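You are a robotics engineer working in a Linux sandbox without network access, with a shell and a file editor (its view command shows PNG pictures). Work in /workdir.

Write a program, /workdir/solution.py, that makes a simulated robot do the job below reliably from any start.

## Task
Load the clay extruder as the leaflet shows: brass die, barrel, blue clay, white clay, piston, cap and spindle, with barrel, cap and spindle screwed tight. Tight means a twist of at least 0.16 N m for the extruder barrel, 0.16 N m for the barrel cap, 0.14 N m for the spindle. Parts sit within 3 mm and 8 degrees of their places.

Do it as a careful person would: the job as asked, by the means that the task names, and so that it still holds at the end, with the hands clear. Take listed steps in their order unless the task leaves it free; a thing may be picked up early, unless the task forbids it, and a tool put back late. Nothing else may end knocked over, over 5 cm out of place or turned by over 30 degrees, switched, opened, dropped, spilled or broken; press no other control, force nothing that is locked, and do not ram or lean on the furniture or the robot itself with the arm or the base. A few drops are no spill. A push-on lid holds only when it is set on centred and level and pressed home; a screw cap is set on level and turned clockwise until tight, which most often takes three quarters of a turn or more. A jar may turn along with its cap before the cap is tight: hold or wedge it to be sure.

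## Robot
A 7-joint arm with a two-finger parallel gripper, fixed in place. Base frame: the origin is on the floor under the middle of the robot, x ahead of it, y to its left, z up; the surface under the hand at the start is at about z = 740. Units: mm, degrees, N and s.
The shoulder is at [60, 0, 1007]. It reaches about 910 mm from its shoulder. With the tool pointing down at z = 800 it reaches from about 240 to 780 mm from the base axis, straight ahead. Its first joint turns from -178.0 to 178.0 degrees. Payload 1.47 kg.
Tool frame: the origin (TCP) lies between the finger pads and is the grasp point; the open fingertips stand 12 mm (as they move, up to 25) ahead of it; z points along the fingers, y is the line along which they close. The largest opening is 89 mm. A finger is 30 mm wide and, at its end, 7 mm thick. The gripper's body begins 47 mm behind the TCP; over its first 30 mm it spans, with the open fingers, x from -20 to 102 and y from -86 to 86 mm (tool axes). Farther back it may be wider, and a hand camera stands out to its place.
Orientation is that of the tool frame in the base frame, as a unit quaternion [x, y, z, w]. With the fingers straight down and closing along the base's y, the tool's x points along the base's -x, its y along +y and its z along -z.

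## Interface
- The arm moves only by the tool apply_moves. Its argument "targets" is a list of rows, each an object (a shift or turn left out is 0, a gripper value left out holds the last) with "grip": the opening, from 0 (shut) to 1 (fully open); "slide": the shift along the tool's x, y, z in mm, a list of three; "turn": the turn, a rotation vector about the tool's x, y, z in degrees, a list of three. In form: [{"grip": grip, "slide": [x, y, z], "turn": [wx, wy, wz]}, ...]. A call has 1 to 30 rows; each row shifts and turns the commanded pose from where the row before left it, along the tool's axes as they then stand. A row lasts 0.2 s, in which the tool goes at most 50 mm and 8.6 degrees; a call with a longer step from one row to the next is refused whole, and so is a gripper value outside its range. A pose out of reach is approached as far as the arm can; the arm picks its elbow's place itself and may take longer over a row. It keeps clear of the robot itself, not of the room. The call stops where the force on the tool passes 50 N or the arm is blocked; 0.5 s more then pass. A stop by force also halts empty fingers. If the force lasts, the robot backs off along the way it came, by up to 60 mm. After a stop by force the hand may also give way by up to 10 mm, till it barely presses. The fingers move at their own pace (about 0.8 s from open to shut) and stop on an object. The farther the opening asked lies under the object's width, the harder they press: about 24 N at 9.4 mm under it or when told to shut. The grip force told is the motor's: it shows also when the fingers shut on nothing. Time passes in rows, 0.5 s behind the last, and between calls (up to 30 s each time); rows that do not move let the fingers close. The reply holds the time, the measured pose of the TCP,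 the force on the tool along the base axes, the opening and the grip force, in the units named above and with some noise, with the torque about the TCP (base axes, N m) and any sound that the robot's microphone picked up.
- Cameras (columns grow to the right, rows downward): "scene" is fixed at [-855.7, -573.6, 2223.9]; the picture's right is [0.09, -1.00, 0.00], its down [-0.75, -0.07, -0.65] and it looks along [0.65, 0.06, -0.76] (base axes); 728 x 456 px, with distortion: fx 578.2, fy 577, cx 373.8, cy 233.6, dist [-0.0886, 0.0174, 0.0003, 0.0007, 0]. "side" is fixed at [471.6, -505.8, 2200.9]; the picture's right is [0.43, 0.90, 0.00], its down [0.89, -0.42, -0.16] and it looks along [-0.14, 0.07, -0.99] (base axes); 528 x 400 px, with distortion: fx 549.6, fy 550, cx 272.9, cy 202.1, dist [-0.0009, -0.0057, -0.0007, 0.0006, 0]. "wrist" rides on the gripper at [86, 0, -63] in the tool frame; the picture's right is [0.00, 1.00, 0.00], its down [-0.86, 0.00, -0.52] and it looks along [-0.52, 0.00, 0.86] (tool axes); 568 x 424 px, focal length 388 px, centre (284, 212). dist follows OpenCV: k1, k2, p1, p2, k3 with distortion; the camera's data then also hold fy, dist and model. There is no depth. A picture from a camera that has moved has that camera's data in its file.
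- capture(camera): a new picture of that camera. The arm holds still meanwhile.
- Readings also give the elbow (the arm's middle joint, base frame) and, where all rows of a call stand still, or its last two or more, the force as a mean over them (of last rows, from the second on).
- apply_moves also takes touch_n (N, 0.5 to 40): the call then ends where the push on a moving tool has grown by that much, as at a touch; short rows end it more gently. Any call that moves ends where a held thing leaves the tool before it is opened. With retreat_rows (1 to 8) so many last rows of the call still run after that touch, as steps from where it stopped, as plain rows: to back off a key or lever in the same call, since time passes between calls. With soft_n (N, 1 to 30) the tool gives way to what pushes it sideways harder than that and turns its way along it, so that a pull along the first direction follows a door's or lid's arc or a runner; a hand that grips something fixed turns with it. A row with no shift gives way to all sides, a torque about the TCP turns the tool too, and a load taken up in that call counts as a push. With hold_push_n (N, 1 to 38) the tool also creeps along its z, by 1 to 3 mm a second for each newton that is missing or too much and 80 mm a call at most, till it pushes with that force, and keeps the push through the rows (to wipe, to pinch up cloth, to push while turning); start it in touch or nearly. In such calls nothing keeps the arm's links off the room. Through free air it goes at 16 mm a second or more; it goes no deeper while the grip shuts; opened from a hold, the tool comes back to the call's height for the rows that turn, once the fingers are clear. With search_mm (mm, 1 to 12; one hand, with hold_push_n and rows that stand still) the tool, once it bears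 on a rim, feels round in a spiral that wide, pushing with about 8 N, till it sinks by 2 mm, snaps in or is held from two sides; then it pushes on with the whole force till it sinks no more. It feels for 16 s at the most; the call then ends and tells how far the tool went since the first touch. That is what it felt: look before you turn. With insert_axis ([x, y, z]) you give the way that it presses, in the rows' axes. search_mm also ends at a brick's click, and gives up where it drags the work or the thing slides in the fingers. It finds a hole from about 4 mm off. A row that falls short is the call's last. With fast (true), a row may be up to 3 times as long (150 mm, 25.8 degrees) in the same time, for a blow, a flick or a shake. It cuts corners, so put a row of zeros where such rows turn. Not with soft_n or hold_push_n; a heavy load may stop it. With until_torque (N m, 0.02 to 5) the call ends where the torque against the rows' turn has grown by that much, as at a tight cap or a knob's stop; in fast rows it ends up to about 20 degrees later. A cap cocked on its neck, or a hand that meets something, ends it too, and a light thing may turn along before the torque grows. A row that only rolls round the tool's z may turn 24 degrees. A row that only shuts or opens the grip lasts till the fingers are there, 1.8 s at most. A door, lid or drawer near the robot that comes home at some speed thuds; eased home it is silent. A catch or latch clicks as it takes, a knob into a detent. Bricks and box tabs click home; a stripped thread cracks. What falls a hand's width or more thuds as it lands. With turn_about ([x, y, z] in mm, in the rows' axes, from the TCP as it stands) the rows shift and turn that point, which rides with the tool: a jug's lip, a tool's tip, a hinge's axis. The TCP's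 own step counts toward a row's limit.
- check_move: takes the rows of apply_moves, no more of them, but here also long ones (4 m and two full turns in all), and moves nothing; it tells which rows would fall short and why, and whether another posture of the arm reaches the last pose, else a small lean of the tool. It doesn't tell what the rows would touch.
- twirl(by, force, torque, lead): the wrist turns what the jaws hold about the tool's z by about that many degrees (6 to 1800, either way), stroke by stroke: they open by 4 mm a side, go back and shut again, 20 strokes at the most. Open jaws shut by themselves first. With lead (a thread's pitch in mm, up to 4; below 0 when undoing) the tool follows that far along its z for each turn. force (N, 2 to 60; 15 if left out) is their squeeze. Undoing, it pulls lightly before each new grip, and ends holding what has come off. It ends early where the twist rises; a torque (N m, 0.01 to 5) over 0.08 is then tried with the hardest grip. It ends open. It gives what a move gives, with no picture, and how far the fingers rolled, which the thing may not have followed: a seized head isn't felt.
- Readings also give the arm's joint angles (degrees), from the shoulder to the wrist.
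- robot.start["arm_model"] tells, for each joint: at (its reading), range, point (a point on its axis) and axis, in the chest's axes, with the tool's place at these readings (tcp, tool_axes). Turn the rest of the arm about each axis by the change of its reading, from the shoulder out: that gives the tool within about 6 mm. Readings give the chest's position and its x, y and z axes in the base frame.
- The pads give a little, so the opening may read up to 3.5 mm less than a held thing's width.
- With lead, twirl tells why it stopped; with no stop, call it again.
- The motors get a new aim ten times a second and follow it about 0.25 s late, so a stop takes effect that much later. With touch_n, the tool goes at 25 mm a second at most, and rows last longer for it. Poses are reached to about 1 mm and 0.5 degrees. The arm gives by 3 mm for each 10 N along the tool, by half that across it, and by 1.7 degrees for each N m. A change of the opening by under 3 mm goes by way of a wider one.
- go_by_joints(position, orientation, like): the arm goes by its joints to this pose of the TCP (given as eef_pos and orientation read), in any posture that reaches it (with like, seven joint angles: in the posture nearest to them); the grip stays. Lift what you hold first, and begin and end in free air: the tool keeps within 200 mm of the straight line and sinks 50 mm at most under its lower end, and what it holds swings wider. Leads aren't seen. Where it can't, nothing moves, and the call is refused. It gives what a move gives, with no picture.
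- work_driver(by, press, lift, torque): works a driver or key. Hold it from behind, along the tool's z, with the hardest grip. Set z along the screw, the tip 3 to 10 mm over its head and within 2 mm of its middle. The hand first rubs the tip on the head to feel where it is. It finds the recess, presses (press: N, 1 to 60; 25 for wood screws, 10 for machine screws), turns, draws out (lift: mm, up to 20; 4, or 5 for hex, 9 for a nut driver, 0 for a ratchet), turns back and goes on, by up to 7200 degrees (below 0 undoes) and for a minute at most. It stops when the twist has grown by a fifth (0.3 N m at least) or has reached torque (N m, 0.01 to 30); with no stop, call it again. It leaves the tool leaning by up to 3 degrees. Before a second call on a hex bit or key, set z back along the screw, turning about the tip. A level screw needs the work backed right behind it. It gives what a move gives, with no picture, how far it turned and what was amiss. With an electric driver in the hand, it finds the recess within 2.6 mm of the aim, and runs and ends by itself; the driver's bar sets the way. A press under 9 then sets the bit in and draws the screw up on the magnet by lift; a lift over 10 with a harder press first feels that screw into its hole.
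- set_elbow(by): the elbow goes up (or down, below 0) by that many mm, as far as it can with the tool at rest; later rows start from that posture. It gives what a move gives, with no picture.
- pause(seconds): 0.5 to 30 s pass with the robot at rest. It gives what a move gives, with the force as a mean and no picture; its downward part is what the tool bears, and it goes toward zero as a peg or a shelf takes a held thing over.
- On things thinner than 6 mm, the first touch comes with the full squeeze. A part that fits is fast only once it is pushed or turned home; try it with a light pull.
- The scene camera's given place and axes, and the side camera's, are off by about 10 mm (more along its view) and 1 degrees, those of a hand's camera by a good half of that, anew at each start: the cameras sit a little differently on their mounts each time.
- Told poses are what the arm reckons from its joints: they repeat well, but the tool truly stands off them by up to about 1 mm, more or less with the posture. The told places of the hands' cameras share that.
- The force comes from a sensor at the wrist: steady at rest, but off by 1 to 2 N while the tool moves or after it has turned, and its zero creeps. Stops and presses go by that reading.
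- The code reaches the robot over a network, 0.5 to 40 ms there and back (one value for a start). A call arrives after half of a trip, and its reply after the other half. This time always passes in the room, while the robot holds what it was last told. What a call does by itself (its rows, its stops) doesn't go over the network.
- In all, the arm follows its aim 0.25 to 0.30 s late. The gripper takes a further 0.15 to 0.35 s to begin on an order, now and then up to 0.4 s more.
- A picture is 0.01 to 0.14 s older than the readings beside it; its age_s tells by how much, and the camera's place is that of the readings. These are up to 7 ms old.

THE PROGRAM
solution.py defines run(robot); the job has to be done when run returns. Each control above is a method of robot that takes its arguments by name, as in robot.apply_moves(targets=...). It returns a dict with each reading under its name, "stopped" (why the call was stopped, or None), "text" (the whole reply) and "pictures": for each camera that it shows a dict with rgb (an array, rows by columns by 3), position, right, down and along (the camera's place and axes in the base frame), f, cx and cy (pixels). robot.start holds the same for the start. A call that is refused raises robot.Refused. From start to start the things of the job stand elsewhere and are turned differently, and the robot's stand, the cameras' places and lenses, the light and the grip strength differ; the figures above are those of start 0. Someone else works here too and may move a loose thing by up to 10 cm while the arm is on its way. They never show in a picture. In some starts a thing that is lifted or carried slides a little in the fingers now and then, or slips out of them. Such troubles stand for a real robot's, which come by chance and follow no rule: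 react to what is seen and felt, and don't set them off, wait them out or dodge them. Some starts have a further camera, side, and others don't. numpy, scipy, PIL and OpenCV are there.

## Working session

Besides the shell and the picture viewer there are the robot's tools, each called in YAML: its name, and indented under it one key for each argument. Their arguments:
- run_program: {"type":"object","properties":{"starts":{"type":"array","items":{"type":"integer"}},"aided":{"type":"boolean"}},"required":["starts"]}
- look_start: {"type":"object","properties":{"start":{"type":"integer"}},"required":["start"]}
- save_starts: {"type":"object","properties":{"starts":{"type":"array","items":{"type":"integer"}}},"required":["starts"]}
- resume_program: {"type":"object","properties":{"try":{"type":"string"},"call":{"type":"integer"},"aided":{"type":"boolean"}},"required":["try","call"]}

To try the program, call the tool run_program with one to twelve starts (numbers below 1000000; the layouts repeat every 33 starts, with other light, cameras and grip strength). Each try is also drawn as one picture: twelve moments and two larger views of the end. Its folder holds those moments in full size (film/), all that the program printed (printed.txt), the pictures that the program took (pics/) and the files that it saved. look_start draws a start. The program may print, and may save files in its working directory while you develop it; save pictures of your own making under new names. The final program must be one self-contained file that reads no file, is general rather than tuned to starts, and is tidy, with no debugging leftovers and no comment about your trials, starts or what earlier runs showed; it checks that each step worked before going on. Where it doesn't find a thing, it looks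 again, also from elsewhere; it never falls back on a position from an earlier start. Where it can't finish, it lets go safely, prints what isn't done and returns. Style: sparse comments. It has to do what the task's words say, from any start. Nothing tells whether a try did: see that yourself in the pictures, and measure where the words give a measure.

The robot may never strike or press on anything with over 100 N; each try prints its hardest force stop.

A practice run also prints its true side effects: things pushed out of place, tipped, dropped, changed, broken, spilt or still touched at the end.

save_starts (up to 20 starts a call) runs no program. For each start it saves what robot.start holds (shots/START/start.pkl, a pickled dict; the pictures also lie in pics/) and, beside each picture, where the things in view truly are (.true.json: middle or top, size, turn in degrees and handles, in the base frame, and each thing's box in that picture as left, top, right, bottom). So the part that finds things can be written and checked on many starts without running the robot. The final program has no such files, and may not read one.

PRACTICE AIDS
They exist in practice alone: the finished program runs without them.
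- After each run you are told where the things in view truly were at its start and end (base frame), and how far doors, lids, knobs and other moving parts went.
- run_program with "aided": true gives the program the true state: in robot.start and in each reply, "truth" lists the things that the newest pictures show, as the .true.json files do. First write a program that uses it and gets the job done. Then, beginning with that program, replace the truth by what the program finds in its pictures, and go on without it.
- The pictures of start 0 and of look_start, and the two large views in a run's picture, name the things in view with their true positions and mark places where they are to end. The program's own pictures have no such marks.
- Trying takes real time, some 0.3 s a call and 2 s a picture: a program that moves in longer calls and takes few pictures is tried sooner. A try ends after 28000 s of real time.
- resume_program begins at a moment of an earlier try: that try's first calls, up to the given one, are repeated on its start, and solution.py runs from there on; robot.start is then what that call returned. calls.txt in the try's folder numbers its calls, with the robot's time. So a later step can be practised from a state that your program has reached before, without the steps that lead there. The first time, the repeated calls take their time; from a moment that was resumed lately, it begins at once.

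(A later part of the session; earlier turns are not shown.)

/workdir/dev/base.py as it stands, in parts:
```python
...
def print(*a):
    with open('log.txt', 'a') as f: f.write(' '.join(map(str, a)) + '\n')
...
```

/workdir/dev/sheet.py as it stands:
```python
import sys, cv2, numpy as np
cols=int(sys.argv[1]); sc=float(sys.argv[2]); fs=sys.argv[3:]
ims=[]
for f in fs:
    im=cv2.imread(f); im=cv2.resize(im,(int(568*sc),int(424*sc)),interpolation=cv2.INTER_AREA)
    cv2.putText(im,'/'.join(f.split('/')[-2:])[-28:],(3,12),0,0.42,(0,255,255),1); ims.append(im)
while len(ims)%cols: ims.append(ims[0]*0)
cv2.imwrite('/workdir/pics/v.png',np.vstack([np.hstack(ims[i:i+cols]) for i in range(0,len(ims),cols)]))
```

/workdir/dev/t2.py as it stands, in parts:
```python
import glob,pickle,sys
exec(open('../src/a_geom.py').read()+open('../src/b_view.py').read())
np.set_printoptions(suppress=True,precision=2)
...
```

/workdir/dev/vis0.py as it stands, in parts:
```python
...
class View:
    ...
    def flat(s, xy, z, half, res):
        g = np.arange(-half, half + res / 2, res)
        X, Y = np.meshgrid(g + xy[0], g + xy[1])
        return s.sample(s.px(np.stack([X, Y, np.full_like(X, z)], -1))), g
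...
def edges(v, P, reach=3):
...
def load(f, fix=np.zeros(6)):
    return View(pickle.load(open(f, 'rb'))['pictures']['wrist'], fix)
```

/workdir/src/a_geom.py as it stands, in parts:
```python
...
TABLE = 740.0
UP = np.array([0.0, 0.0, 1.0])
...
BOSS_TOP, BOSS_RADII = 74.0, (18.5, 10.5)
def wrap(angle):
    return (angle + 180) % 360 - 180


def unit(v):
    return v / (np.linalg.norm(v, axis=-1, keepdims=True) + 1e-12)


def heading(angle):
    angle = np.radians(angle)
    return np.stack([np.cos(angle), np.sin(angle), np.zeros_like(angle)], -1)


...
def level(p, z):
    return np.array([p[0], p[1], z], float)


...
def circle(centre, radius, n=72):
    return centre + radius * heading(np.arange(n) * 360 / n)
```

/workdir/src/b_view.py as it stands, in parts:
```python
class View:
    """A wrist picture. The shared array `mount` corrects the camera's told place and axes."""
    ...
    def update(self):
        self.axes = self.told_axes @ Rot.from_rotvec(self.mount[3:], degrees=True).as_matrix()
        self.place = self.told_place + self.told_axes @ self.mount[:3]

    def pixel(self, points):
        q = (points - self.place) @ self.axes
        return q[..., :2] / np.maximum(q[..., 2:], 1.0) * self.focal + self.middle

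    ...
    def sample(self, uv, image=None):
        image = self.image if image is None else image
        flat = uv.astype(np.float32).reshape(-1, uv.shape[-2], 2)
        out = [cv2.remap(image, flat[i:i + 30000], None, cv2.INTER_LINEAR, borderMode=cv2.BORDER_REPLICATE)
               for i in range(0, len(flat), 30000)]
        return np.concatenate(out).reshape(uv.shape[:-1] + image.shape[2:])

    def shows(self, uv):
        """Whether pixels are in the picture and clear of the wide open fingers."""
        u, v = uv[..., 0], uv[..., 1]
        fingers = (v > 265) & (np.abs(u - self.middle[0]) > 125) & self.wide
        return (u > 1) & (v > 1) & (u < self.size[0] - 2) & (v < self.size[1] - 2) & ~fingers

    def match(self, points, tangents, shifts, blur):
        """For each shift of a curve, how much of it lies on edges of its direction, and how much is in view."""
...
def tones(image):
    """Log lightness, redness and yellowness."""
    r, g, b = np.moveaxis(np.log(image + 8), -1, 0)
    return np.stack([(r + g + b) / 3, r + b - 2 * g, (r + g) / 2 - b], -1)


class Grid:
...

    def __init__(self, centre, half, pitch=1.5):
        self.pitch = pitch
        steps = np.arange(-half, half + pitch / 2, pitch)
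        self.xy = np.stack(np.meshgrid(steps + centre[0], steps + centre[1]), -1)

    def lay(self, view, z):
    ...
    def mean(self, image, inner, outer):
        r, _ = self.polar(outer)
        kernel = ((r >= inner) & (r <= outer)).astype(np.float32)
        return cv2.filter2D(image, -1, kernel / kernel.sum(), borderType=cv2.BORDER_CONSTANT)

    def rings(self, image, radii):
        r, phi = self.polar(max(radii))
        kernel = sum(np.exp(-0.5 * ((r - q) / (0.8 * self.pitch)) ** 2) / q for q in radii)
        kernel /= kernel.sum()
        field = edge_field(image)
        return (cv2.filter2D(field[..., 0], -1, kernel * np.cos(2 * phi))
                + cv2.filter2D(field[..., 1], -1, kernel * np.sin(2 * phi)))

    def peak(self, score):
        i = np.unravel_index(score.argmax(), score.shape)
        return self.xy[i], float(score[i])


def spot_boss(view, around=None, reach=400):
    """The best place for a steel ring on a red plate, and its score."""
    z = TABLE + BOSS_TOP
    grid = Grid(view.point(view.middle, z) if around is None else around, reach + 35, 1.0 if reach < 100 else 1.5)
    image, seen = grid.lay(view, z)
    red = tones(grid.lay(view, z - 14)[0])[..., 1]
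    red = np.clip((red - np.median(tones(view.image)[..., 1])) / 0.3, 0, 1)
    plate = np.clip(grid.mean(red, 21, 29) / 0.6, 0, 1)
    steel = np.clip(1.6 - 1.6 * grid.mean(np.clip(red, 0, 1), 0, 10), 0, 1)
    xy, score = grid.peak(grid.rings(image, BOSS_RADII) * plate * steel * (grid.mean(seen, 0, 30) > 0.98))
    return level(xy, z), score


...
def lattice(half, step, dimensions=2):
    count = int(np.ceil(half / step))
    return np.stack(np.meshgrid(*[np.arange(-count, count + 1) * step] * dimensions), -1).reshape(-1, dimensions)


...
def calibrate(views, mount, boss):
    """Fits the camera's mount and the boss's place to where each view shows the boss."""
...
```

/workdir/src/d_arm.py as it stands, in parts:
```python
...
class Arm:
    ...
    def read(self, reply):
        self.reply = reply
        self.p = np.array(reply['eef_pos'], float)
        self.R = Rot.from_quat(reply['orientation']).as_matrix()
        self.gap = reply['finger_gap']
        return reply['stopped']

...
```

run_program:
  starts: [0,1,2,3,5,6,7,21,23,27,32,14]
  aided: true

```text
start 0: the program ran to its end; ended at 43 s after 33 calls; force stops 0; side effects: none; picture: runs/015_start0/film.png
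truly, at the start (base frame, mm): brass die middle [545.0, -170.0, 774.0], turned -123.0 degrees; blue clay slug middle [147.0, -578.0, 753.0], turned 19.0 degrees; white clay slug middle [264.0, -420.0, 753.0], turned 57.0 degrees; piston middle [652.0, -251.0, 751.0], turned -67.0 degrees; extruder barrel middle [538.0, -466.0, 792.0], turned -28.0 degrees; barrel cap middle [295.0, -258.0, 755.0], turned -50.0 degrees; spindle middle [361.0, -171.0, 763.0], turned 138.0 degrees; black die middle [518.0, -212.0, 774.0], turned -123.0 degrees; leaflet middle [200.0, -740.0, 873.0], turned -136.0 degrees; die rack middle [532.0, -191.0, 758.0], turned -123.0 degrees
truly, at the end (base frame, mm): brass die middle [545.0, -170.0, 774.0], turned -123.0 degrees; blue clay slug middle [147.0, -578.0, 753.0], turned 19.0 degrees; white clay slug middle [264.0, -420.0, 753.0], turned 57.0 degrees; piston middle [652.0, -251.0, 751.0], turned -67.0 degrees; extruder barrel middle [538.0, -466.0, 792.0], turned -28.0 degrees; barrel cap middle [295.0, -258.0, 755.0], turned -50.0 degrees; spindle middle [361.0, -171.0, 763.0], turned 138.0 degrees; steel die middle [573.0, -128.0, 774.0], turned -123.0 degrees; black die middle [518.0, -212.0, 774.0], turned -123.0 degrees; die rack middle [532.0, -191.0, 758.0], turned -123.0 degrees; slip tub middle [824.0, -223.0, 783.0], turned -135.0 degrees

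start 1: the program ran to its end; ended at 43 s after 35 calls; force stops 0; side effects: none; picture: runs/015_start1/film.png
truly, at the start (base frame, mm): brass die middle [285.0, 514.0, 774.0], turned -29.0 degrees; blue clay slug middle [306.0, 326.0, 753.0], turned 5.0 degrees; white clay slug middle [542.0, 177.0, 753.0], turned 87.0 degrees; piston middle [428.0, 152.0, 751.0], turned -96.0 degrees; extruder barrel middle [412.0, 361.0, 792.0], turned -137.0 degrees; barrel cap middle [562.0, 431.0, 755.0], turned 146.0 degrees; spindle middle [630.0, 367.0, 763.0], turned 126.0 degrees; steel die middle [241.0, 538.0, 774.0], turned -29.0 degrees; black die middle [329.0, 490.0, 774.0], turned -29.0 degrees; die rack middle [307.0, 502.0, 758.0], turned -29.0 degrees
truly, at the end (base frame, mm): brass die middle [285.0, 514.0, 774.0], turned -29.0 degrees; blue clay slug middle [306.0, 326.0, 753.0], turned 5.0 degrees; white clay slug middle [542.0, 177.0, 753.0], turned 87.0 degrees; piston middle [428.0, 152.0, 751.0], turned -96.0 degrees; extruder barrel middle [412.0, 361.0, 792.0], turned -137.0 degrees; barrel cap middle [562.0, 431.0, 755.0], turned 146.0 degrees; spindle middle [630.0, 367.0, 763.0], turned 126.0 degrees; steel die middle [241.0, 538.0, 774.0], turned -29.0 degrees; black die middle [329.0, 490.0, 774.0], turned -29.0 degrees; die rack middle [307.0, 502.0, 758.0], turned -29.0 degrees; slip tub middle [364.0, 824.0, 783.0], turned -45.0 degrees

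start 2: the program ran to its end; ended at 42 s after 35 calls; force stops 0; side effects: none; picture: runs/015_start2/film.png
truly, at the start (base frame, mm): brass die middle [531.0, -321.0, 774.0], turned -106.0 degrees; blue clay slug middle [291.0, -228.0, 753.0], turned -96.0 degrees; white clay slug middle [247.0, -362.0, 753.0], turned -155.0 degrees; piston middle [371.0, -309.0, 751.0], turned 151.0 degrees; extruder barrel middle [423.0, -191.0, 792.0], turned 53.0 degrees; barrel cap middle [231.0, -442.0, 755.0], turned 144.0 degrees; spindle middle [308.0, -490.0, 763.0], turned -41.0 degrees; leaflet middle [236.0, -765.0, 873.0], turned -134.0 degrees
truly, at the end (base frame, mm): brass die middle [531.0, -321.0, 774.0], turned -106.0 degrees; blue clay slug middle [291.0, -228.0, 753.0], turned -96.0 degrees; white clay slug middle [247.0, -362.0, 753.0], turned -155.0 degrees; piston middle [371.0, -309.0, 751.0], turned 151.0 degrees; extruder barrel middle [423.0, -191.0, 792.0], turned 53.0 degrees; barrel cap middle [231.0, -442.0, 755.0], turned 144.0 degrees; spindle middle [308.0, -490.0, 763.0], turned -41.0 degrees; steel die middle [545.0, -273.0, 774.0], turned -106.0 degrees; slip tub middle [824.0, -223.0, 783.0], turned -135.0 degrees

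start 3: the program ran to its end; ended at 38 s after 35 calls; force stops 0; side effects: none; picture: runs/015_start3/film.png
truly, at the start (base frame, mm): brass die middle [472.0, -338.0, 774.0], turned -139.0 degrees; blue clay slug middle [35.0, -544.0, 753.0], turned 145.0 degrees; white clay slug middle [183.0, -535.0, 753.0], turned -32.0 degrees; piston middle [305.0, -277.0, 751.0], turned 100.0 degrees; extruder barrel middle [74.0, -467.0, 792.0], turned 148.0 degrees; barrel cap middle [479.0, -559.0, 755.0], turned -17.0 degrees; spindle middle [123.0, -604.0, 763.0], turned 130.0 degrees
truly, at the end (base frame, mm): brass die middle [472.0, -338.0, 774.0], turned -139.0 degrees; blue clay slug middle [35.0, -544.0, 753.0], turned 145.0 degrees; white clay slug middle [183.0, -535.0, 753.0], turned -32.0 degrees; piston middle [305.0, -277.0, 751.0], turned 100.0 degrees; extruder barrel middle [74.0, -467.0, 792.0], turned 148.0 degrees; barrel cap middle [479.0, -559.0, 755.0], turned -17.0 degrees; spindle middle [123.0, -604.0, 763.0], turned 130.0 degrees; steel die middle [510.0, -305.0, 774.0], turned -139.0 degrees; black die middle [434.0, -370.0, 774.0], turned -139.0 degrees; slip tub middle [753.0, -364.0, 783.0], turned -135.0 degrees; die rack middle [453.0, -354.0, 758.0], turned -139.0 degrees

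start 5: the program ran to its end; ended at 41 s after 33 calls; force stops 0; side effects: none; picture: runs/015_start5/film.png
truly, at the start (base frame, mm): brass die middle [242.0, 619.0, 774.0], turned -26.0 degrees; blue clay slug middle [614.0, 218.0, 753.0], turned 4.0 degrees; white clay slug middle [417.0, 445.0, 753.0], turned -148.0 degrees; piston middle [441.0, 527.0, 751.0], turned -34.0 degrees; extruder barrel middle [292.0, 400.0, 792.0], turned -167.0 degrees; barrel cap middle [430.0, 300.0, 755.0], turned -130.0 degrees; spindle middle [519.0, 661.0, 763.0], turned -78.0 degrees; leaflet middle [767.0, 368.0, 873.0], turned -62.0 degrees; black die middle [286.0, 597.0, 774.0], turned -26.0 degrees; die rack middle [264.0, 608.0, 758.0], turned -26.0 degrees
truly, at the end (base frame, mm): brass die middle [242.0, 619.0, 774.0], turned -26.0 degrees; blue clay slug middle [614.0, 218.0, 753.0], turned 4.0 degrees; white clay slug middle [417.0, 445.0, 753.0], turned -148.0 degrees; piston middle [441.0, 527.0, 751.0], turned -34.0 degrees; extruder barrel middle [292.0, 400.0, 792.0], turned -167.0 degrees; barrel cap middle [430.0, 300.0, 755.0], turned -130.0 degrees; spindle middle [519.0, 661.0, 763.0], turned -78.0 degrees; steel die middle [197.0, 642.0, 774.0], turned -26.0 degrees; black die middle [286.0, 597.0, 774.0], turned -26.0 degrees; die rack middle [264.0, 608.0, 758.0], turned -26.0 degrees

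start 6: the program ran to its end; ended at 43 s after 35 calls; force stops 0; side effects: none; picture: runs/015_start6/film.png
truly, at the start (base frame, mm): brass die middle [342.0, 679.0, 774.0], turned -50.0 degrees; blue clay slug middle [643.0, 124.0, 753.0], turned 132.0 degrees; white clay slug middle [320.0, 298.0, 753.0], turned 106.0 degrees; piston middle [393.0, 507.0, 751.0], turned -127.0 degrees; extruder barrel middle [563.0, 196.0, 792.0], turned -164.0 degrees; barrel cap middle [461.0, 271.0, 755.0], turned -105.0 degrees; spindle middle [359.0, 426.0, 763.0], turned -165.0 degrees
truly, at the end (base frame, mm): brass die middle [342.0, 679.0, 774.0], turned -50.0 degrees; blue clay slug middle [643.0, 124.0, 753.0], turned 132.0 degrees; white clay slug middle [320.0, 298.0, 753.0], turned 106.0 degrees; piston middle [393.0, 507.0, 751.0], turned -127.0 degrees; extruder barrel middle [563.0, 196.0, 792.0], turned -164.0 degrees; barrel cap middle [461.0, 271.0, 755.0], turned -105.0 degrees; spindle middle [359.0, 426.0, 763.0], turned -165.0 degrees; steel die middle [310.0, 718.0, 774.0], turned -50.0 degrees; black die middle [374.0, 640.0, 774.0], turned -50.0 degrees

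start 7: the program ran to its end; ended at 39 s after 33 calls; force stops 0; side effects: none; picture: runs/015_start7/film.png
truly, at the start (base frame, mm): brass die middle [340.0, 528.0, 774.0], turned -70.0 degrees; blue clay slug middle [562.0, 279.0, 753.0], turned -47.0 degrees; white clay slug middle [579.0, 178.0, 753.0], turned -10.0 degrees; piston middle [316.0, 377.0, 751.0], turned 53.0 degrees; extruder barrel middle [450.0, 302.0, 792.0], turned 52.0 degrees; barrel cap middle [625.0, 83.0, 755.0], turned -75.0 degrees; spindle middle [223.0, 471.0, 763.0], turned -138.0 degrees; black die middle [356.0, 481.0, 774.0], turned -70.0 degrees
truly, at the end (base frame, mm): brass die middle [340.0, 528.0, 774.0], turned -70.0 degrees; blue clay slug middle [562.0, 279.0, 753.0], turned -47.0 degrees; white clay slug middle [579.0, 178.0, 753.0], turned -10.0 degrees; piston middle [316.0, 377.0, 751.0], turned 53.0 degrees; extruder barrel middle [450.0, 302.0, 792.0], turned 52.0 degrees; barrel cap middle [625.0, 83.0, 755.0], turned -75.0 degrees; spindle middle [223.0, 471.0, 763.0], turned -138.0 degrees; steel die middle [323.0, 575.0, 774.0], turned -70.0 degrees; black die middle [356.0, 481.0, 774.0], turned -70.0 degrees; die rack middle [348.0, 504.0, 758.0], turned -70.0 degrees

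start 21: the program ran to its end; ended at 39 s after 33 calls; force stops 0; side effects: none; picture: runs/015_start21/film.png
truly, at the start (base frame, mm): brass die middle [410.0, 752.0, 774.0], turned -57.0 degrees; blue clay slug middle [578.0, 194.0, 753.0], turned -116.0 degrees; white clay slug middle [383.0, 445.0, 753.0], turned 109.0 degrees; piston middle [445.0, 508.0, 751.0], turned -142.0 degrees; extruder barrel middle [540.0, 363.0, 792.0], turned 28.0 degrees; barrel cap middle [736.0, 151.0, 755.0], turned 39.0 degrees; spindle middle [266.0, 557.0, 763.0], turned -104.0 degrees; leaflet middle [821.0, 345.0, 873.0], turned -39.0 degrees
truly, at the end (base frame, mm): brass die middle [410.0, 752.0, 774.0], turned -57.0 degrees; blue clay slug middle [578.0, 194.0, 753.0], turned -116.0 degrees; white clay slug middle [383.0, 445.0, 753.0], turned 109.0 degrees; piston middle [445.0, 508.0, 751.0], turned -142.0 degrees; extruder barrel middle [540.0, 363.0, 792.0], turned 28.0 degrees; barrel cap middle [736.0, 151.0, 755.0], turned 39.0 degrees; spindle middle [266.0, 557.0, 763.0], turned -104.0 degrees; steel die middle [383.0, 794.0, 774.0], turned -57.0 degrees; black die middle [437.0, 710.0, 774.0], turned -57.0 degrees

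start 23: the program ran to its end; ended at 39 s after 33 calls; force stops 0; side effects: none; picture: runs/015_start23/film.png
truly, at the start (base frame, mm): brass die middle [234.0, 474.0, 774.0], turned -66.0 degrees; blue clay slug middle [426.0, 154.0, 753.0], turned 144.0 degrees; white clay slug middle [321.0, 265.0, 753.0], turned -80.0 degrees; piston middle [373.0, 196.0, 751.0], turned 37.0 degrees; extruder barrel middle [613.0, 448.0, 792.0], turned 157.0 degrees; barrel cap middle [683.0, 84.0, 755.0], turned 97.0 degrees; spindle middle [533.0, 360.0, 771.0], turned -48.0 degrees; black die middle [254.0, 428.0, 774.0], turned -66.0 degrees; die rack middle [244.0, 451.0, 758.0], turned -66.0 degrees; steel die middle [214.0, 520.0, 774.0], turned -66.0 degrees
truly, at the end (base frame, mm): brass die middle [234.0, 474.0, 774.0], turned -66.0 degrees; blue clay slug middle [426.0, 154.0, 753.0], turned 144.0 degrees; white clay slug middle [321.0, 265.0, 753.0], turned -80.0 degrees; piston middle [373.0, 196.0, 751.0], turned 37.0 degrees; extruder barrel middle [613.0, 448.0, 792.0], turned 157.0 degrees; barrel cap middle [683.0, 84.0, 755.0], turned 97.0 degrees; spindle middle [533.0, 360.0, 771.0], turned -48.0 degrees; steel die middle [214.0, 520.0, 774.0], turned -66.0 degrees; black die middle [254.0, 428.0, 774.0], turned -66.0 degrees; die rack middle [244.0, 451.0, 758.0], turned -66.0 degrees; slip tub middle [329.0, 788.0, 783.0], turned -45.0 degrees

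start 27: the program ran to its end; ended at 43 s after 35 calls; force stops 0; side effects: none; picture: runs/015_start27/film.png
truly, at the start (base frame, mm): brass die middle [583.0, 534.0, 774.0], turned -42.0 degrees; blue clay slug middle [736.0, 17.0, 753.0], turned -102.0 degrees; white clay slug middle [680.0, 87.0, 753.0], turned -126.0 degrees; piston middle [512.0, 411.0, 751.0], turned 116.0 degrees; extruder barrel middle [433.0, 354.0, 792.0], turned 155.0 degrees; barrel cap middle [468.0, 201.0, 755.0], turned 134.0 degrees; spindle middle [605.0, 194.0, 763.0], turned 8.0 degrees
truly, at the end (base frame, mm): brass die middle [583.0, 534.0, 774.0], turned -42.0 degrees; blue clay slug middle [736.0, 17.0, 753.0], turned -102.0 degrees; white clay slug middle [680.0, 87.0, 753.0], turned -126.0 degrees; piston middle [512.0, 411.0, 751.0], turned 116.0 degrees; extruder barrel middle [433.0, 354.0, 792.0], turned 155.0 degrees; barrel cap middle [468.0, 201.0, 755.0], turned 134.0 degrees; spindle middle [605.0, 194.0, 763.0], turned 8.0 degrees; steel die middle [546.0, 567.0, 774.0], turned -42.0 degrees; slip tub middle [435.0, 824.0, 783.0], turned -45.0 degrees

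start 32: the program ran to its end; ended at 45 s after 35 calls; force stops 0; side effects: none; picture: runs/015_start32/film.png
truly, at the start (base frame, mm): brass die middle [266.0, 692.0, 774.0], turned -31.0 degrees; blue clay slug middle [448.0, 368.0, 753.0], turned 136.0 degrees; white clay slug middle [531.0, 319.0, 753.0], turned 106.0 degrees; piston middle [113.0, 583.0, 751.0], turned -8.0 degrees; extruder barrel middle [354.0, 347.0, 792.0], turned 77.0 degrees; barrel cap middle [472.0, 261.0, 755.0], turned -10.0 degrees; spindle middle [511.0, 619.0, 763.0], turned 54.0 degrees
truly, at the end (base frame, mm): brass die middle [266.0, 692.0, 774.0], turned -31.0 degrees; blue clay slug middle [448.0, 368.0, 753.0], turned 136.0 degrees; white clay slug middle [531.0, 319.0, 753.0], turned 106.0 degrees; piston middle [113.0, 583.0, 751.0], turned -8.0 degrees; extruder barrel middle [354.0, 347.0, 792.0], turned 77.0 degrees; barrel cap middle [472.0, 261.0, 755.0], turned -10.0 degrees; spindle middle [511.0, 619.0, 763.0], turned 54.0 degrees; steel die middle [224.0, 718.0, 774.0], turned -31.0 degrees; black die middle [309.0, 666.0, 774.0], turned -31.0 degrees; die rack middle [288.0, 679.0, 758.0], turned -31.0 degrees

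start 14: the program ran to its end; ended at 42 s after 35 calls; force stops 0; side effects: none; picture: runs/015_start14/film.png
truly, at the start (base frame, mm): brass die middle [298.0, 617.0, 774.0], turned -54.0 degrees; blue clay slug middle [465.0, 244.0, 753.0], turned 45.0 degrees; white clay slug middle [194.0, 339.0, 753.0], turned -110.0 degrees; piston middle [133.0, 443.0, 751.0], turned 9.0 degrees; extruder barrel middle [315.0, 281.0, 792.0], turned -122.0 degrees; barrel cap middle [318.0, 445.0, 755.0], turned 140.0 degrees; spindle middle [346.0, 117.0, 763.0], turned -42.0 degrees; black die middle [328.0, 576.0, 774.0], turned -54.0 degrees; steel die middle [269.0, 657.0, 774.0], turned -54.0 degrees; die rack middle [313.0, 596.0, 758.0], turned -54.0 degrees
truly, at the end (base frame, mm): brass die middle [298.0, 617.0, 774.0], turned -54.0 degrees; blue clay slug middle [465.0, 244.0, 753.0], turned 45.0 degrees; white clay slug middle [194.0, 339.0, 753.0], turned -110.0 degrees; piston middle [133.0, 443.0, 751.0], turned 9.0 degrees; extruder barrel middle [315.0, 281.0, 792.0], turned -122.0 degrees; barrel cap middle [318.0, 445.0, 755.0], turned 140.0 degrees; spindle middle [346.0, 117.0, 763.0], turned -42.0 degrees; steel die middle [269.0, 657.0, 774.0], turned -54.0 degrees
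```

```bash
cd /workdir/dev; cat > h.py <<'E'
import glob,pickle,sys,os,time
for f in sorted(glob.glob('/workdir/src/[a-c]_*.py')): exec(compile(open(f).read(),f,'exec'))
np.set_printoptions(suppress=True,precision=2,linewidth=200)
def survey(d):
    saved,boss=pickle.load(open(d+'/survey.pkl','rb')); mount=np.zeros(6)
    V=[View(r['pictures']['wrist'],mount) for t,r in saved]
    if not os.path.exists(d+'/cal.npy'):
        b,n=calibrate(V,mount,boss); np.save(d+'/cal.npy',np.append(mount,b))
    x=np.load(d+'/cal.npy'); mount[:]=x[:6]
    for v in V: v.update()
    T={t['name']:t for _,r in saved for t in r['truth']}
    return V,x[6:],T
def dirs(pat='015'): return sorted(glob.glob('/workdir/runs/%s_start*'%pat),key=lambda d:int(d.split('start')[1]))
def wrist(f,mount,wide=True): return View(pickle.load(open(f,'rb'))['pictures']['wrist'],mount,wide)
M0=np.array([7.5,4.8,-3.3,0.1,0.27,0.0])
E
cat > t3.py <<'E'
from h import *
B=np.array([306.3,-371.7,814]); ims=[]
for k,z in ((4,800),(4,748),(5,748)):
    v=wrist('../runs/005_start0/s%d.pkl'%k,M0)
    a,b=np.meshgrid(np.arange(-100,100,1/3),np.arange(130,-70,-1/3))
    P=level(B,z)+a[...,None]*heading(-135.)+b[...,None]*heading(-45.)
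    im=v.sample(v.pixel(P))[...,::-1].astype(np.uint8).copy()
    for t in range(0,600,30):
        cv2.line(im,(t,0),(t,600),(0,255,0) if t==300 else (120,120,120),1) if t%60==0 else 0
        cv2.line(im,(0,t+30),(600,t+30),(0,255,0) if t+30==390 else (120,120,120),1) if t%60==0 else 0
    ims.append(im)
cv2.imwrite('../pics/v.png',np.hstack(ims))
for d in dirs(): V,b,T=survey(d); print(d[-8:],V[0].mount,b)
E
time python3 t3.py
```

```text
5_start0 [ 7.16  2.8  -3.65 -0.13  0.37 -0.11] [ 306.13 -372.03  814.  ]
5_start1 [ 2.16  3.56  4.73  0.07 -0.04 -0.17] [513.63 307.1  814.  ]
5_start2 [ 2.56 -4.52  7.92  0.21  0.05  0.17] [ 308.44 -371.26  814.  ]
5_start3 [ 4.4   8.76  5.97 -0.04 -0.1   0.39] [ 236.68 -512.31  814.  ]
5_start5 [-0.57  1.88 14.78 -0.05  0.19 -0.16] [476.05 414.88 814.  ]
5_start6 [ 1.04 -3.76 -8.21  0.06  0.07  0.33] [442.37 379.45 814.  ]
5_start7 [-0.22 -3.61 -5.5   0.06 -0.06  0.48] [478.45 412.87 814.  ]
_start14 [-4.96 -2.02  2.22 -0.   -0.21 -0.2 ] [370.79 307.1  814.  ]
_start21 [ 0.38  1.29  9.72 -0.07 -0.06 -0.33] [512.48 450.03 814.  ]
_start23 [-1.51 -1.97  0.1   0.46 -0.16 -0.76] [476.26 271.23 814.  ]
_start27 [ 0.33  1.94  6.32 -0.34  0.08 -0.  ] [582.74 308.61 814.  ]
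_start32 [ 5.09  2.87  6.91 -0.12 -0.03  0.08] [441.42 448.24 814.  ]
real	0m13.844s
user	0m13.469s
sys	0m0.260s
```

View /workdir/pics/v.png

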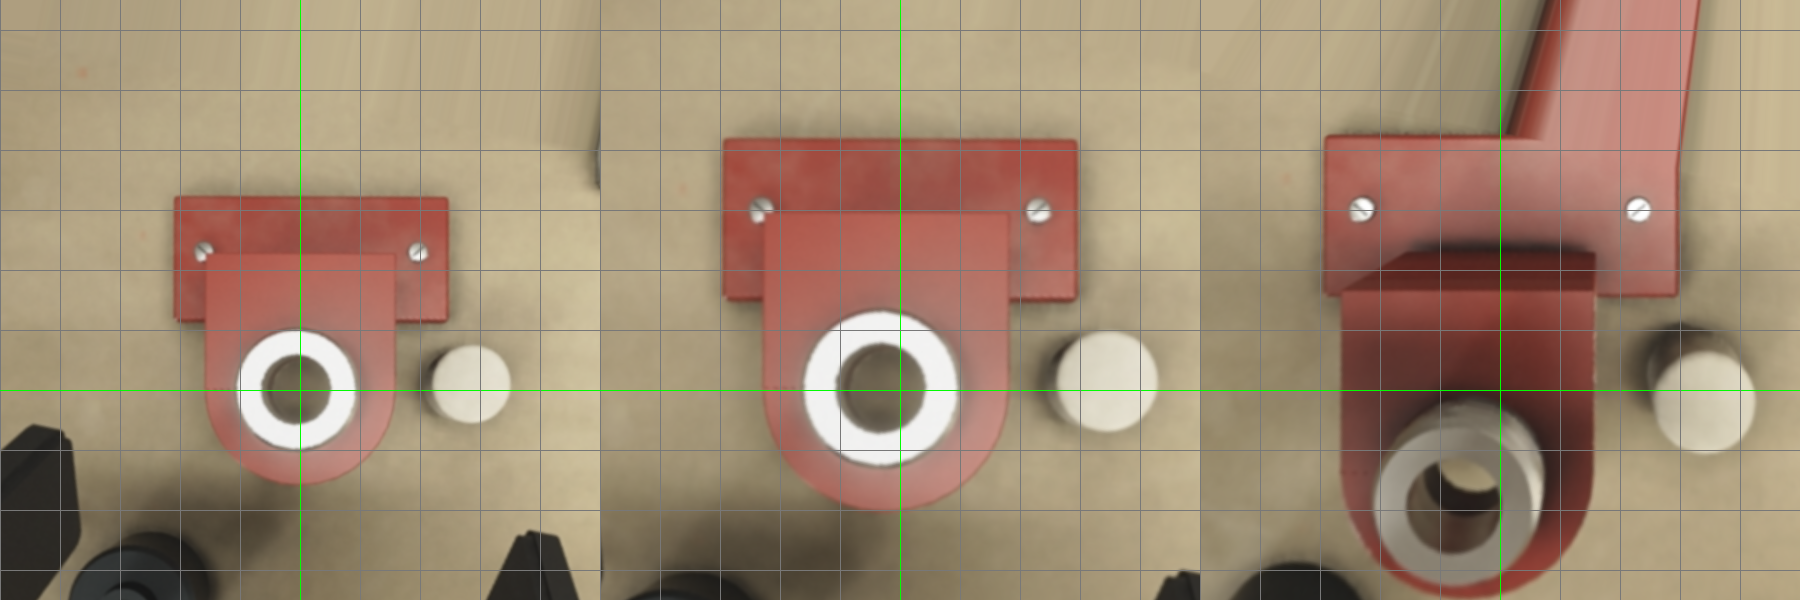

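```bash
cd /workdir/src; python3 - <<'E'
s=open('b_view.py').read()
s=s.replace('''    def __init__(self, centre, half, pitch=1.5):
        self.pitch = pitch
        steps = np.arange(-half, half + pitch / 2, pitch)
        self.xy = np.stack(np.meshgrid(steps + centre[0], steps + centre[1]), -1)
''','''    def __init__(self, centre, half, pitch=1.5, yaw=0.0):
        self.pitch = pitch
        x, y = np.meshgrid(*[np.arange(-h, h + pitch / 2, pitch) for h in np.broadcast_to(half, 2)])
        self.xy = (centre + x[..., None] * heading(yaw) + y[..., None] * heading(yaw + 90))[..., :2]
''')
s=s.replace('''    def peak(self, score):
        i = np.unravel_index(score.argmax(), score.shape)
        return self.xy[i], float(score[i])
''','''    def peaks(self, score, count):
        tops = np.flatnonzero(score >= cv2.dilate(score, np.ones((13, 13), np.uint8)))
        tops = tops[np.argsort(-score.flat[tops])[:count]]
        return [(self.xy.reshape(-1, 2)[i], float(score.flat[i])) for i in tops]
''')
s=s.replace('''    xy, score = grid.peak(grid.rings(image, BOSS_RADII) * plate * steel * (grid.mean(seen, 0, 30) > 0.98))
''','''    xy, score = grid.peaks(grid.rings(image, BOSS_RADII) * plate * steel * (grid.mean(seen, 0, 30) > 0.98), 1)[0]
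''').replace("np.clip(red, 0, 1), 0, 10)","red, 0, 10)")
open('b_view.py','w').write(s)
E
cat > c_find.py <<'E'

class Frame:
    """A place on the table with a heading."""

    def __init__(self, origin, yaw):
        self.origin, self.yaw = level(origin, TABLE), yaw
        self.axes = np.column_stack([heading(yaw), heading(yaw + 90), UP])

    def world(self, local):
        return self.origin + np.asarray(local, float) @ self.axes.T

    def local(self, points):
        return (points - self.origin) @ self.axes


def fit_wires(views, wires, spacing, origin, yaws, shifts, blur):
    """The frame, among those yaws and shifts, in which the polylines lie best on edges."""
    points, tangents = [], []
    for wire in wires:
        for a, b in zip(np.array(wire[:-1], float), np.array(wire[1:], float)):
            count = int(np.ceil(np.linalg.norm(b - a) / spacing))
            points += [a + (b - a) * (i + 0.5) / count for i in range(count)]
            tangents += [unit(b - a)] * count
    best = (-1.0, None)
    for yaw in yaws:
        frame = Frame(origin, yaw)
        moves = shifts @ frame.axes.T[:2]
        hits, seen = np.sum([v.match(frame.world(points), tangents @ frame.axes.T, moves, blur) for v in views], 0)
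        scores = hits / (seen + len(points))
        if scores.max() > best[0]:
            best = (float(scores.max()), Frame(origin + moves[scores.argmax()], yaw))
    return best


def span(middle, half, step):
    return middle + lattice(half, step, 1)[:, 0]


def along_x(offsets):
    return np.column_stack([offsets, np.zeros(len(offsets))])


def find_stand(views, boss):
    """The stand's frame: origin under the boss, x towards its foot plate."""
    wires = [[(31, -32, 8), (31, -59, 8), (84, -59, 8), (84, 59, 8), (31, 59, 8), (31, 32, 8)],
             [(0, -31.5, 60), (45.5, -31.5, 60), (45.5, 31.5, 60), (0, 31.5, 60)]]
    return fit_wires(views, wires, 4, boss, np.arange(0, 360, 1.5), np.zeros((1, 2)), 2.0)[1]


def find_table(views, stand):
    """The table's frame, on its near edge with x towards the wall, and its depth."""
    edge = [[(0, -450, 0), (0, 450, 0)]]
    _, near = fit_wires(views, edge, 15, stand.origin, span(stand.yaw, 8, 0.5), along_x(np.arange(-330, -90, 2)), 2.0)
    _, far = fit_wires(views, edge, 8, stand.origin, [near.yaw], along_x(np.arange(230, 480, 2)), 2.0)
    return near, float(near.local(far.origin)[0])


def find_easel(views, table, depth):
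    """The frame of the leaflet's easel, on its lower edge with x towards its back."""
    board = [[(0, -210, 2), (0, 210, 2), (134, 210, 265), (134, -210, 265), (0, -210, 2)]]
    shifts = np.array([(x, y) for x in np.arange(-190, 120, 8) for y in np.arange(-560, 561, 8)])
    start = table.world([depth - 220, 0, 0])
    _, frame = fit_wires(views, board, 50, start, span(table.yaw, 30, 3), shifts, 4.0)
    score, frame = fit_wires(views, board, 10, frame.origin, span(frame.yaw, 3, 0.5), lattice(10, 2), 2.0)
    return frame, score

E
cat > ../dev/t4.py <<'E'
from h import *
for d in dirs():
    V,b,T=survey(d); t0=time.time()
    st=find_stand(V[:5],b); t1=time.time(); tb,dep=find_table(V[5:],st); t2=time.time()
    es,sc=find_easel(V[5:],tb,dep); t3=time.time()
    L=T['leaflet']; c=es.world([96.5,0,0])
    print(d[-8:],st.yaw,tb.yaw,tb.local(b)[0].round(),round(dep),'easel',round(sc,2),(c-L['centre'])[:2],round(wrap(es.yaw-90-L['yaw']),1),tb.local(es.origin)[:2].round(),wrap(es.yaw-tb.yaw),'tub',tb.local(np.array(T['slip tub']['centre'])).round(),'t %.1f %.1f %.1f'%(t1-t0,t2-t1,t3-t2))
print(T['slip tub'],T.keys())
E
cd ../dev; time python3 t4.py
```

```text
5_start0 315.0 315.0 200.0 564 easel 0.2 [178.04 176.08] 0.5 [290. -84.] -0.5 tub [461. 472.  43.] t 0.4 0.7 4.1
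5_start1 45.0 45.0 200.0 564 easel 0.32 [-2.29  1.22] 0.0 [ 238. -345.] 15.0 tub [460. 471.  43.] t 0.4 0.7 4.3
5_start2 315.0 315.0 200.0 566 easel 0.29 [ 1.27 -0.6 ] -0.5 [ 332. -330.] 0.5 tub [460. 469.  43.] t 0.4 0.7 4.8
5_start3 315.0 315.0 200.0 564 easel 0.32 [0.57 0.14] -0.5 [ 281. -334.] 3.5 tub [460. 470.  43.] t 0.3 0.6 5.8Traceback (most recent call last):
  File "/workdir/dev/t4.py", line 7, in <module>
    print(d[-8:],st.yaw,tb.yaw,tb.local(b)[0].round(),round(dep),'easel',round(sc,2),(c-L['centre'])[:2],round(wrap(es.yaw-90-L['yaw']),1),tb.local(es.origin)[:2].round(),wrap(es.yaw-tb.yaw),'tub',tb.local(np.array(T['slip tub']['centre'])).round(),'t %.1f %.1f %.1f'%(t1-t0,t2-t1,t3-t2))
                                                                                                                                                                                                                       ~^^^^^^^^^^^^
KeyError: 'slip tub'

real	0m30.102s
user	0m30.674s
sys	0m1.951s
```

```bash
cd /workdir/dev; cat > t5.py <<'E'
from h import *
ims=[]
for d in dirs():
    V,b,T=survey(d); L=T['leaflet']; fr=Frame(np.array(L['centre'])-96.5*heading(L['yaw']+90),L['yaw']+90)
    W=[[(0,-210,2),(0,210,2)],[(0,210,2),(134,210,265)],[(134,210,265),(134,-210,265)],[(134,-210,265),(0,-210,2)]]
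    print(d[-8:],[round(fit_wires(V,[w],5,fr.origin,[fr.yaw],lattice(3,1),2.0)[0],2) for w in W],[round(fit_wires(V,[w],5,fr.origin,[fr.yaw],lattice(3,1),4.0)[0],2) for w in W])
    if d[-2:] in('t0','t5'):
        for v in V[10:14]:
            im=v.image[...,::-1].astype(np.uint8).copy()
            for w in W:
                uv=v.pixel(fr.world(np.linspace(w[0],w[1],30)))
                for q in uv: cv2.circle(im,tuple(q.round().astype(int).tolist()),1,(0,255,0),-1)
            ims.append(im)
cv2.imwrite('../pics/v.png',cv2.resize(np.vstack([np.hstack(ims[:4]),np.hstack(ims[4:])]),None,fx=.8,fy=.8,interpolation=cv2.INTER_AREA))
E
python3 t5.py
```

```text
5_start0 [0.44, 0.41, -0.05, 0.27] [0.57, 0.51, -0.05, 0.33]
5_start1 [0.49, 0.44, 0.03, 0.3] [0.59, 0.57, 0.04, 0.36]
5_start2 [0.42, 0.35, -0.04, 0.26] [0.59, 0.41, -0.06, 0.3]
5_start3 [0.41, 0.36, -0.0, 0.26] [0.55, 0.47, -0.01, 0.3]
5_start5 [0.47, 0.37, -0.04, 0.31] [0.69, 0.42, -0.05, 0.39]
5_start6 [0.45, 0.34, -0.05, 0.31] [0.62, 0.43, -0.08, 0.39]
5_start7 [0.53, 0.46, -0.05, 0.36] [0.7, 0.53, -0.05, 0.44]
_start14 [0.42, 0.39, -0.03, 0.27] [0.58, 0.43, -0.03, 0.37]
_start21 [0.47, 0.42, -0.07, 0.29] [0.6, 0.5, -0.1, 0.37]
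_start23 [0.46, 0.43, 0.03, 0.26] [0.63, 0.54, 0.02, 0.33]
_start27 [0.46, 0.37, -0.04, 0.31] [0.63, 0.46, -0.06, 0.38]
_start32 [0.49, 0.4, -0.01, 0.3] [0.66, 0.46, -0.01, 0.38]
```

View /workdir/pics/v.png

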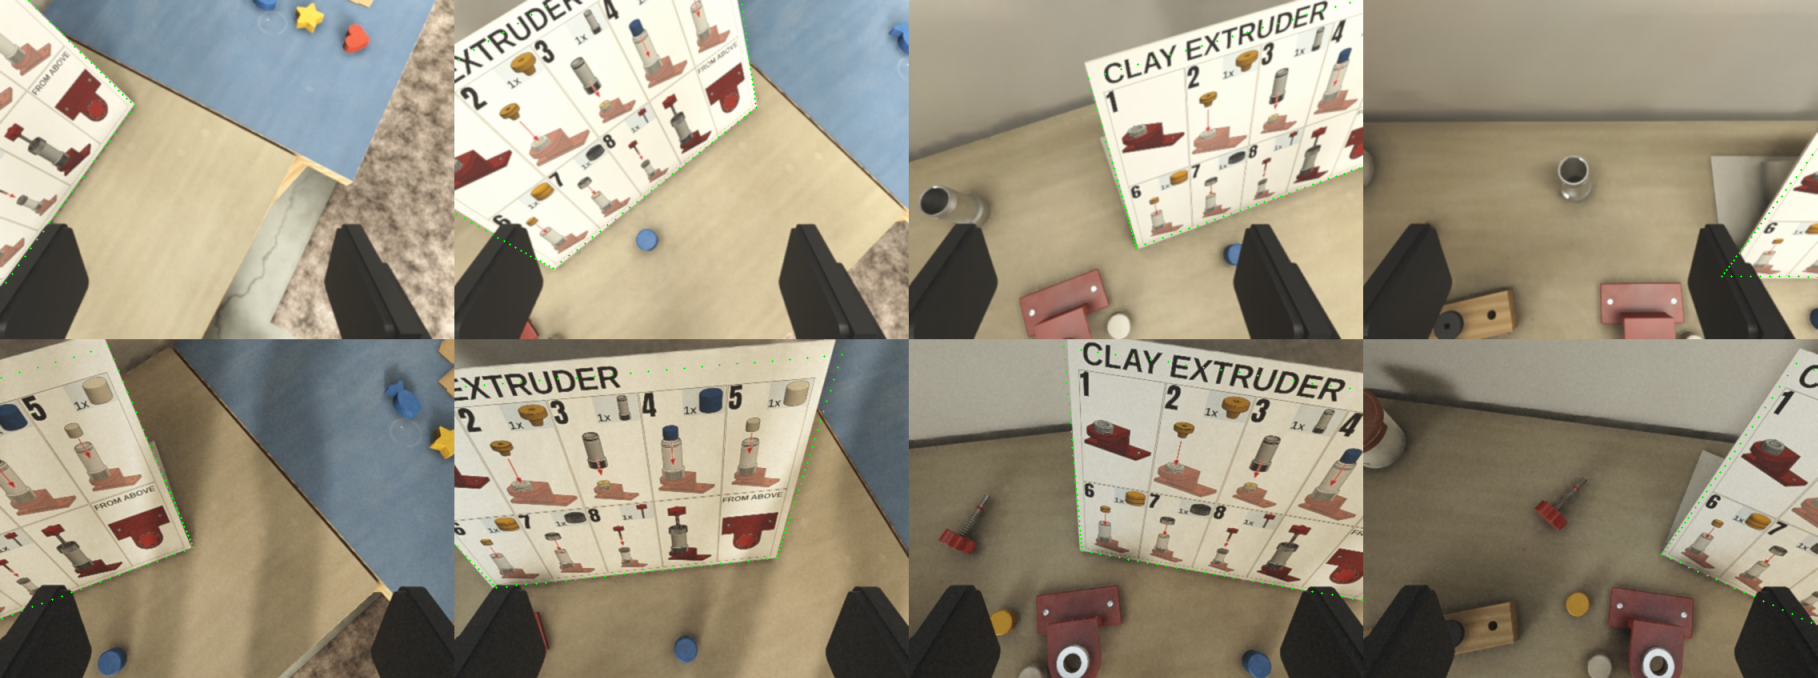

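```bash
cd /workdir/dev; cat > t5.py <<'E'
from h import *
D=[survey(d) for d in dirs()[:6]]
def sc(x):
    s=0
    for V,b,T in D:
        L=T['leaflet']; fr=Frame(np.array(L['centre'])-96.5*heading(L['yaw']+90),L['yaw']+90)
        w=x[4]
        W=[[(x[0],-w,x[1]),(x[0],w,x[1]),(x[2],w,x[3]),(x[2],-w,x[3]),(x[0],-w,x[1])]]
        s+=fit_wires(V[5:],W,10,fr.origin,[fr.yaw],np.zeros((1,2)),2.0)[0]
    return -s/len(D)
print([(r,round(sc([0,2,r,265,210]),2)) for r in range(120,195,5)])
r=min(range(120,195,5),key=lambda r:sc([0,2,r,265,210]))
x0=np.array([0,2,r,265,210.])
o=minimize(sc,x0,method='Nelder-Mead',options=dict(initial_simplex=np.vstack([x0,x0+3*np.eye(5)]),maxfev=150)); print(o.x,o.fun)
E
python3 t5.py
```

```text
[(120, -0.28), (125, -0.28), (130, -0.28), (135, -0.28), (140, -0.3), (145, -0.31), (150, -0.33), (155, -0.32), (160, -0.3), (165, -0.29), (170, -0.29), (175, -0.29), (180, -0.29), (185, -0.29), (190, -0.29)]
[  0.09   3.3  152.6  264.17 210.52] -0.349222013105031
```

```bash
cd /workdir/src; sed -i 's/board = \[\[(0, -210, 2).*/board = [[(0, -210, 3), (0, 210, 3), (152, 210, 264), (152, -210, 264), (0, -210, 3)]]/; s/fit_wires(views, board, 50, start/fit_wires(views, board, 40, start/' c_find.py
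cd ../dev; sed -i "s/,'tub',tb.local(np.array(T\['slip tub'\]\['centre'\])).round()//; /^print(T/d" t4.py; echo "    if 'slip tub' in T and d[-1]=='0': print(T['slip tub'])" >> t4.py; python3 t4.py
cat > t6.py <<'E'
from h import *
for d in dirs():
    V,b,T=survey(d); out=[]
    for n,z,r in (('blue clay slug',767,11),('white clay slug',767,11),('piston',762,11),('brass die',786,13),('steel die',786,13),('black die',786,13),('barrel cap',762,20),('extruder barrel',845,12),('spindle',775,0)):
        c=level(T[n]['centre'],z); vals=[]
        if n=='spindle': c=c-34*heading(T[n]['yaw']+90); r=6
        for v in V:
            uv=v.pixel(circle(c,r,24))
            if not v.shows(uv).all(): continue
            bg=v.pixel(level(c,740)+np.c_[lattice(120,12),np.zeros(441)]); bg=bg[v.shows(bg)]
            vals.append(np.median(tones(v.sample(uv)),0)-np.median(tones(v.sample(bg)),0))
        vals=np.array(vals); out.append('%d:%5.2f %5.2f %5.2f'%(len(vals),*np.median(vals,0)))
    print(d[-2:],' | '.join(out))
E
python3 t6.py
```

```text
5_start0 315.0 315.0 200.0 564 easel 0.37 [-2.57  0.17] 0.0 [ 287. -335.] -1.0 t 0.4 0.5 6.1
{'name': 'slip tub', 'centre': [824.0, -223.0, 783.0], 'size': [106.0, 106.0, 85.0], 'yaw': -135.0, 'tilt': 0, 'foot_top_z': [740.0, 825.0]}
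5_start1 45.0 45.0 200.0 564 easel 0.42 [ 1.17 -0.78] 0.0 [ 239. -349.] 15.0 t 0.3 0.6 5.4
5_start2 315.0 315.0 200.0 566 easel 0.34 [-0.11  0.85] -0.5 [ 330. -330.] 0.5 t 0.4 0.8 5.9
5_start3 315.0 315.0 200.0 564 easel 0.35 [0.61 0.2 ] -0.5 [ 281. -334.] 3.5 t 0.5 0.6 5.2
5_start5 45.0 45.0 200.0 564 easel 0.37 [-1.37  1.64] 0.0 [ 280. -209.] -17.0 t 0.3 0.6 4.6
5_start6 45.0 45.0 200.0 564 easel 0.39 [0.54 1.99] 0.0 [ 297. -208.] -2.0 t 0.4 1.0 9.7
5_start7 45.0 45.0 200.0 568 easel 0.45 [ 1.12 -1.36] 0.0 [ 330. -182.] 1.0 t 0.8 0.8 4.8
_start14 45.0 45.0 200.0 568 easel 0.32 [-0.77  1.77] 0.5 [ 317. -164.] 2.5 t 0.3 0.6 5.5
_start21 45.0 45.0 200.0 564 easel 0.41 [0.75 0.88] -0.5 [ 249. -302.] 5.5 t 0.3 0.5 6.2
_start23 45.0 45.0 198.0 562 easel 0.36 [-2.94 -1.32] 0.5 [ 310. -338.] 4.5 t 0.7 0.6 8.1
_start27 45.0 45.0 200.0 568 easel 0.36 [-1.45 -0.98] -1.0 [ 278. -295.] 13.0 t 0.4 1.1 5.9
_start32 45.0 45.0 200.0 564 easel 0.41 [ 0.48 -1.17] 0.0 [ 302. -210.] -1.0 t 0.4 0.6 5.7
t0 6:-0.29  0.10 -0.62 | 8: 0.26  0.05 -0.14 | 4:-0.08 -0.56  0.84 | 4: 0.19 -0.68  0.81 | 4: 0.60  0.10 -0.24 | 4:-0.47  0.09 -0.23 | 6:-0.70  0.06 -0.29 | 5:-0.88  0.09 -0.16 | 4:-0.51  0.78  0.24
t1 4:-0.29  0.14 -0.69 | 6: 0.33  0.05 -0.16 | 4:-0.06 -0.55  0.76 | 6: 0.05 -0.64  0.82 | 5: 0.50  0.09 -0.21 | 6:-0.57  0.10 -0.27 | 9:-0.90  0.06 -0.30 | 7:-0.68  0.05 -0.13 | 9:-0.57  0.83  0.35
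t2 6:-0.27  0.15 -0.69 | 7: 0.41  0.05 -0.13 | 7: 0.04 -0.55  0.80 | 7:-0.27 -0.52  0.83 | 5: 0.18  0.08 -0.19 | 6:-0.73  0.08 -0.23 | 7:-0.61  0.06 -0.30 | 2:-1.04  0.05 -0.11 | 9:-0.47  0.79  0.30
t3 7:-0.19  0.13 -0.64 | 9: 0.31  0.00 -0.19 | 3:-0.08 -0.60  0.78 | 4: 0.28 -0.37  0.33 | 4: 0.45  0.09 -0.30 | 4:-0.48  0.10 -0.23 | 6:-1.02  0.09 -0.29 | 4:-0.95  0.07 -0.14 | 10:-0.56  0.88  0.34
t5 5:-0.25  0.14 -0.72 | 9: 0.30  0.05 -0.14 | 10: 0.03 -0.60  0.86 | 4: 0.03 -0.62  0.77 | 4: 0.32  0.10 -0.26 | 4:-0.58  0.10 -0.27 | 6:-0.74  0.09 -0.40 | 2:-0.82  0.06 -0.10 | 8:-0.48  0.86  0.29
t6 6:-0.22  0.10 -0.62 | 6: 0.29  0.03 -0.13 | 10:-0.07 -0.65  0.85 | 6:-0.41 -0.58  0.85 | 4: 0.07  0.08 -0.18 | 6:-0.78  0.08 -0.25 | 7:-0.45  0.07 -0.38 | 6:-0.78  0.03 -0.04 | 10:-0.49  0.76  0.24
t7 10:-0.26  0.12 -0.64 | 4: 0.30  0.06 -0.15 | 5:-0.00 -0.50  0.75 | 9:-0.08 -0.54  0.72 | 6: 0.23  0.09 -0.21 | 6:-0.56  0.09 -0.22 | 3:-0.44  0.03 -0.24 | 5:-0.88  0.07 -0.13 | 4:-0.60  0.81  0.21
14 7:-0.21  0.11 -0.67 | 6: 0.32  0.05 -0.13 | 3:-0.05 -0.44  0.66 | 7:-0.37 -0.52  0.82 | 5: 0.10  0.09 -0.20 | 7:-0.73  0.10 -0.24 | 9:-0.87  0.07 -0.28 | 5:-0.83  0.06 -0.12 | 5:-0.77  0.78  0.29
21 3:-0.28  0.11 -0.65 | 7: 0.31  0.05 -0.14 | 10:-0.04 -0.57  0.76 | 5:-0.41 -0.53  0.82 | 3: 0.06  0.09 -0.19 | 7:-0.81  0.09 -0.23 | 4:-0.58  0.05 -0.28 | 8:-0.74  0.04 -0.08 | 4:-0.63  0.85  0.34
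23 6:-0.23  0.17 -0.71 | 6: 0.33  0.06 -0.15 | 6: 0.01 -0.51  0.74 | 4: 0.16 -0.59  0.70 | 3: 0.48  0.11 -0.28 | 2:-0.54  0.10 -0.26 | 6:-0.90  0.08 -0.30 | 6:-0.69  0.10 -0.20 | 10:-0.55  0.87  0.27
27 5:-0.25  0.08 -0.62 | 6: 0.27  0.02 -0.15 | 11: 0.03 -0.38  0.60 | 7:-0.46 -0.47  0.79 | 7:-0.02  0.07 -0.16 | 8:-0.75  0.09 -0.27 | 6:-0.73  0.08 -0.38 | 4:-0.82  0.06 -0.17 | 11:-0.56  0.89  0.33
32 7:-0.24  0.13 -0.67 | 9: 0.32  0.05 -0.14 | 4:-0.03 -0.45  0.68 | 5:-0.37 -0.57  0.86 | 3: 0.08  0.08 -0.19 | 5:-0.76  0.09 -0.22 | 4:-0.60  0.06 -0.28 | 4:-0.88  0.04 -0.06 | 8:-0.57  0.77  0.33
```

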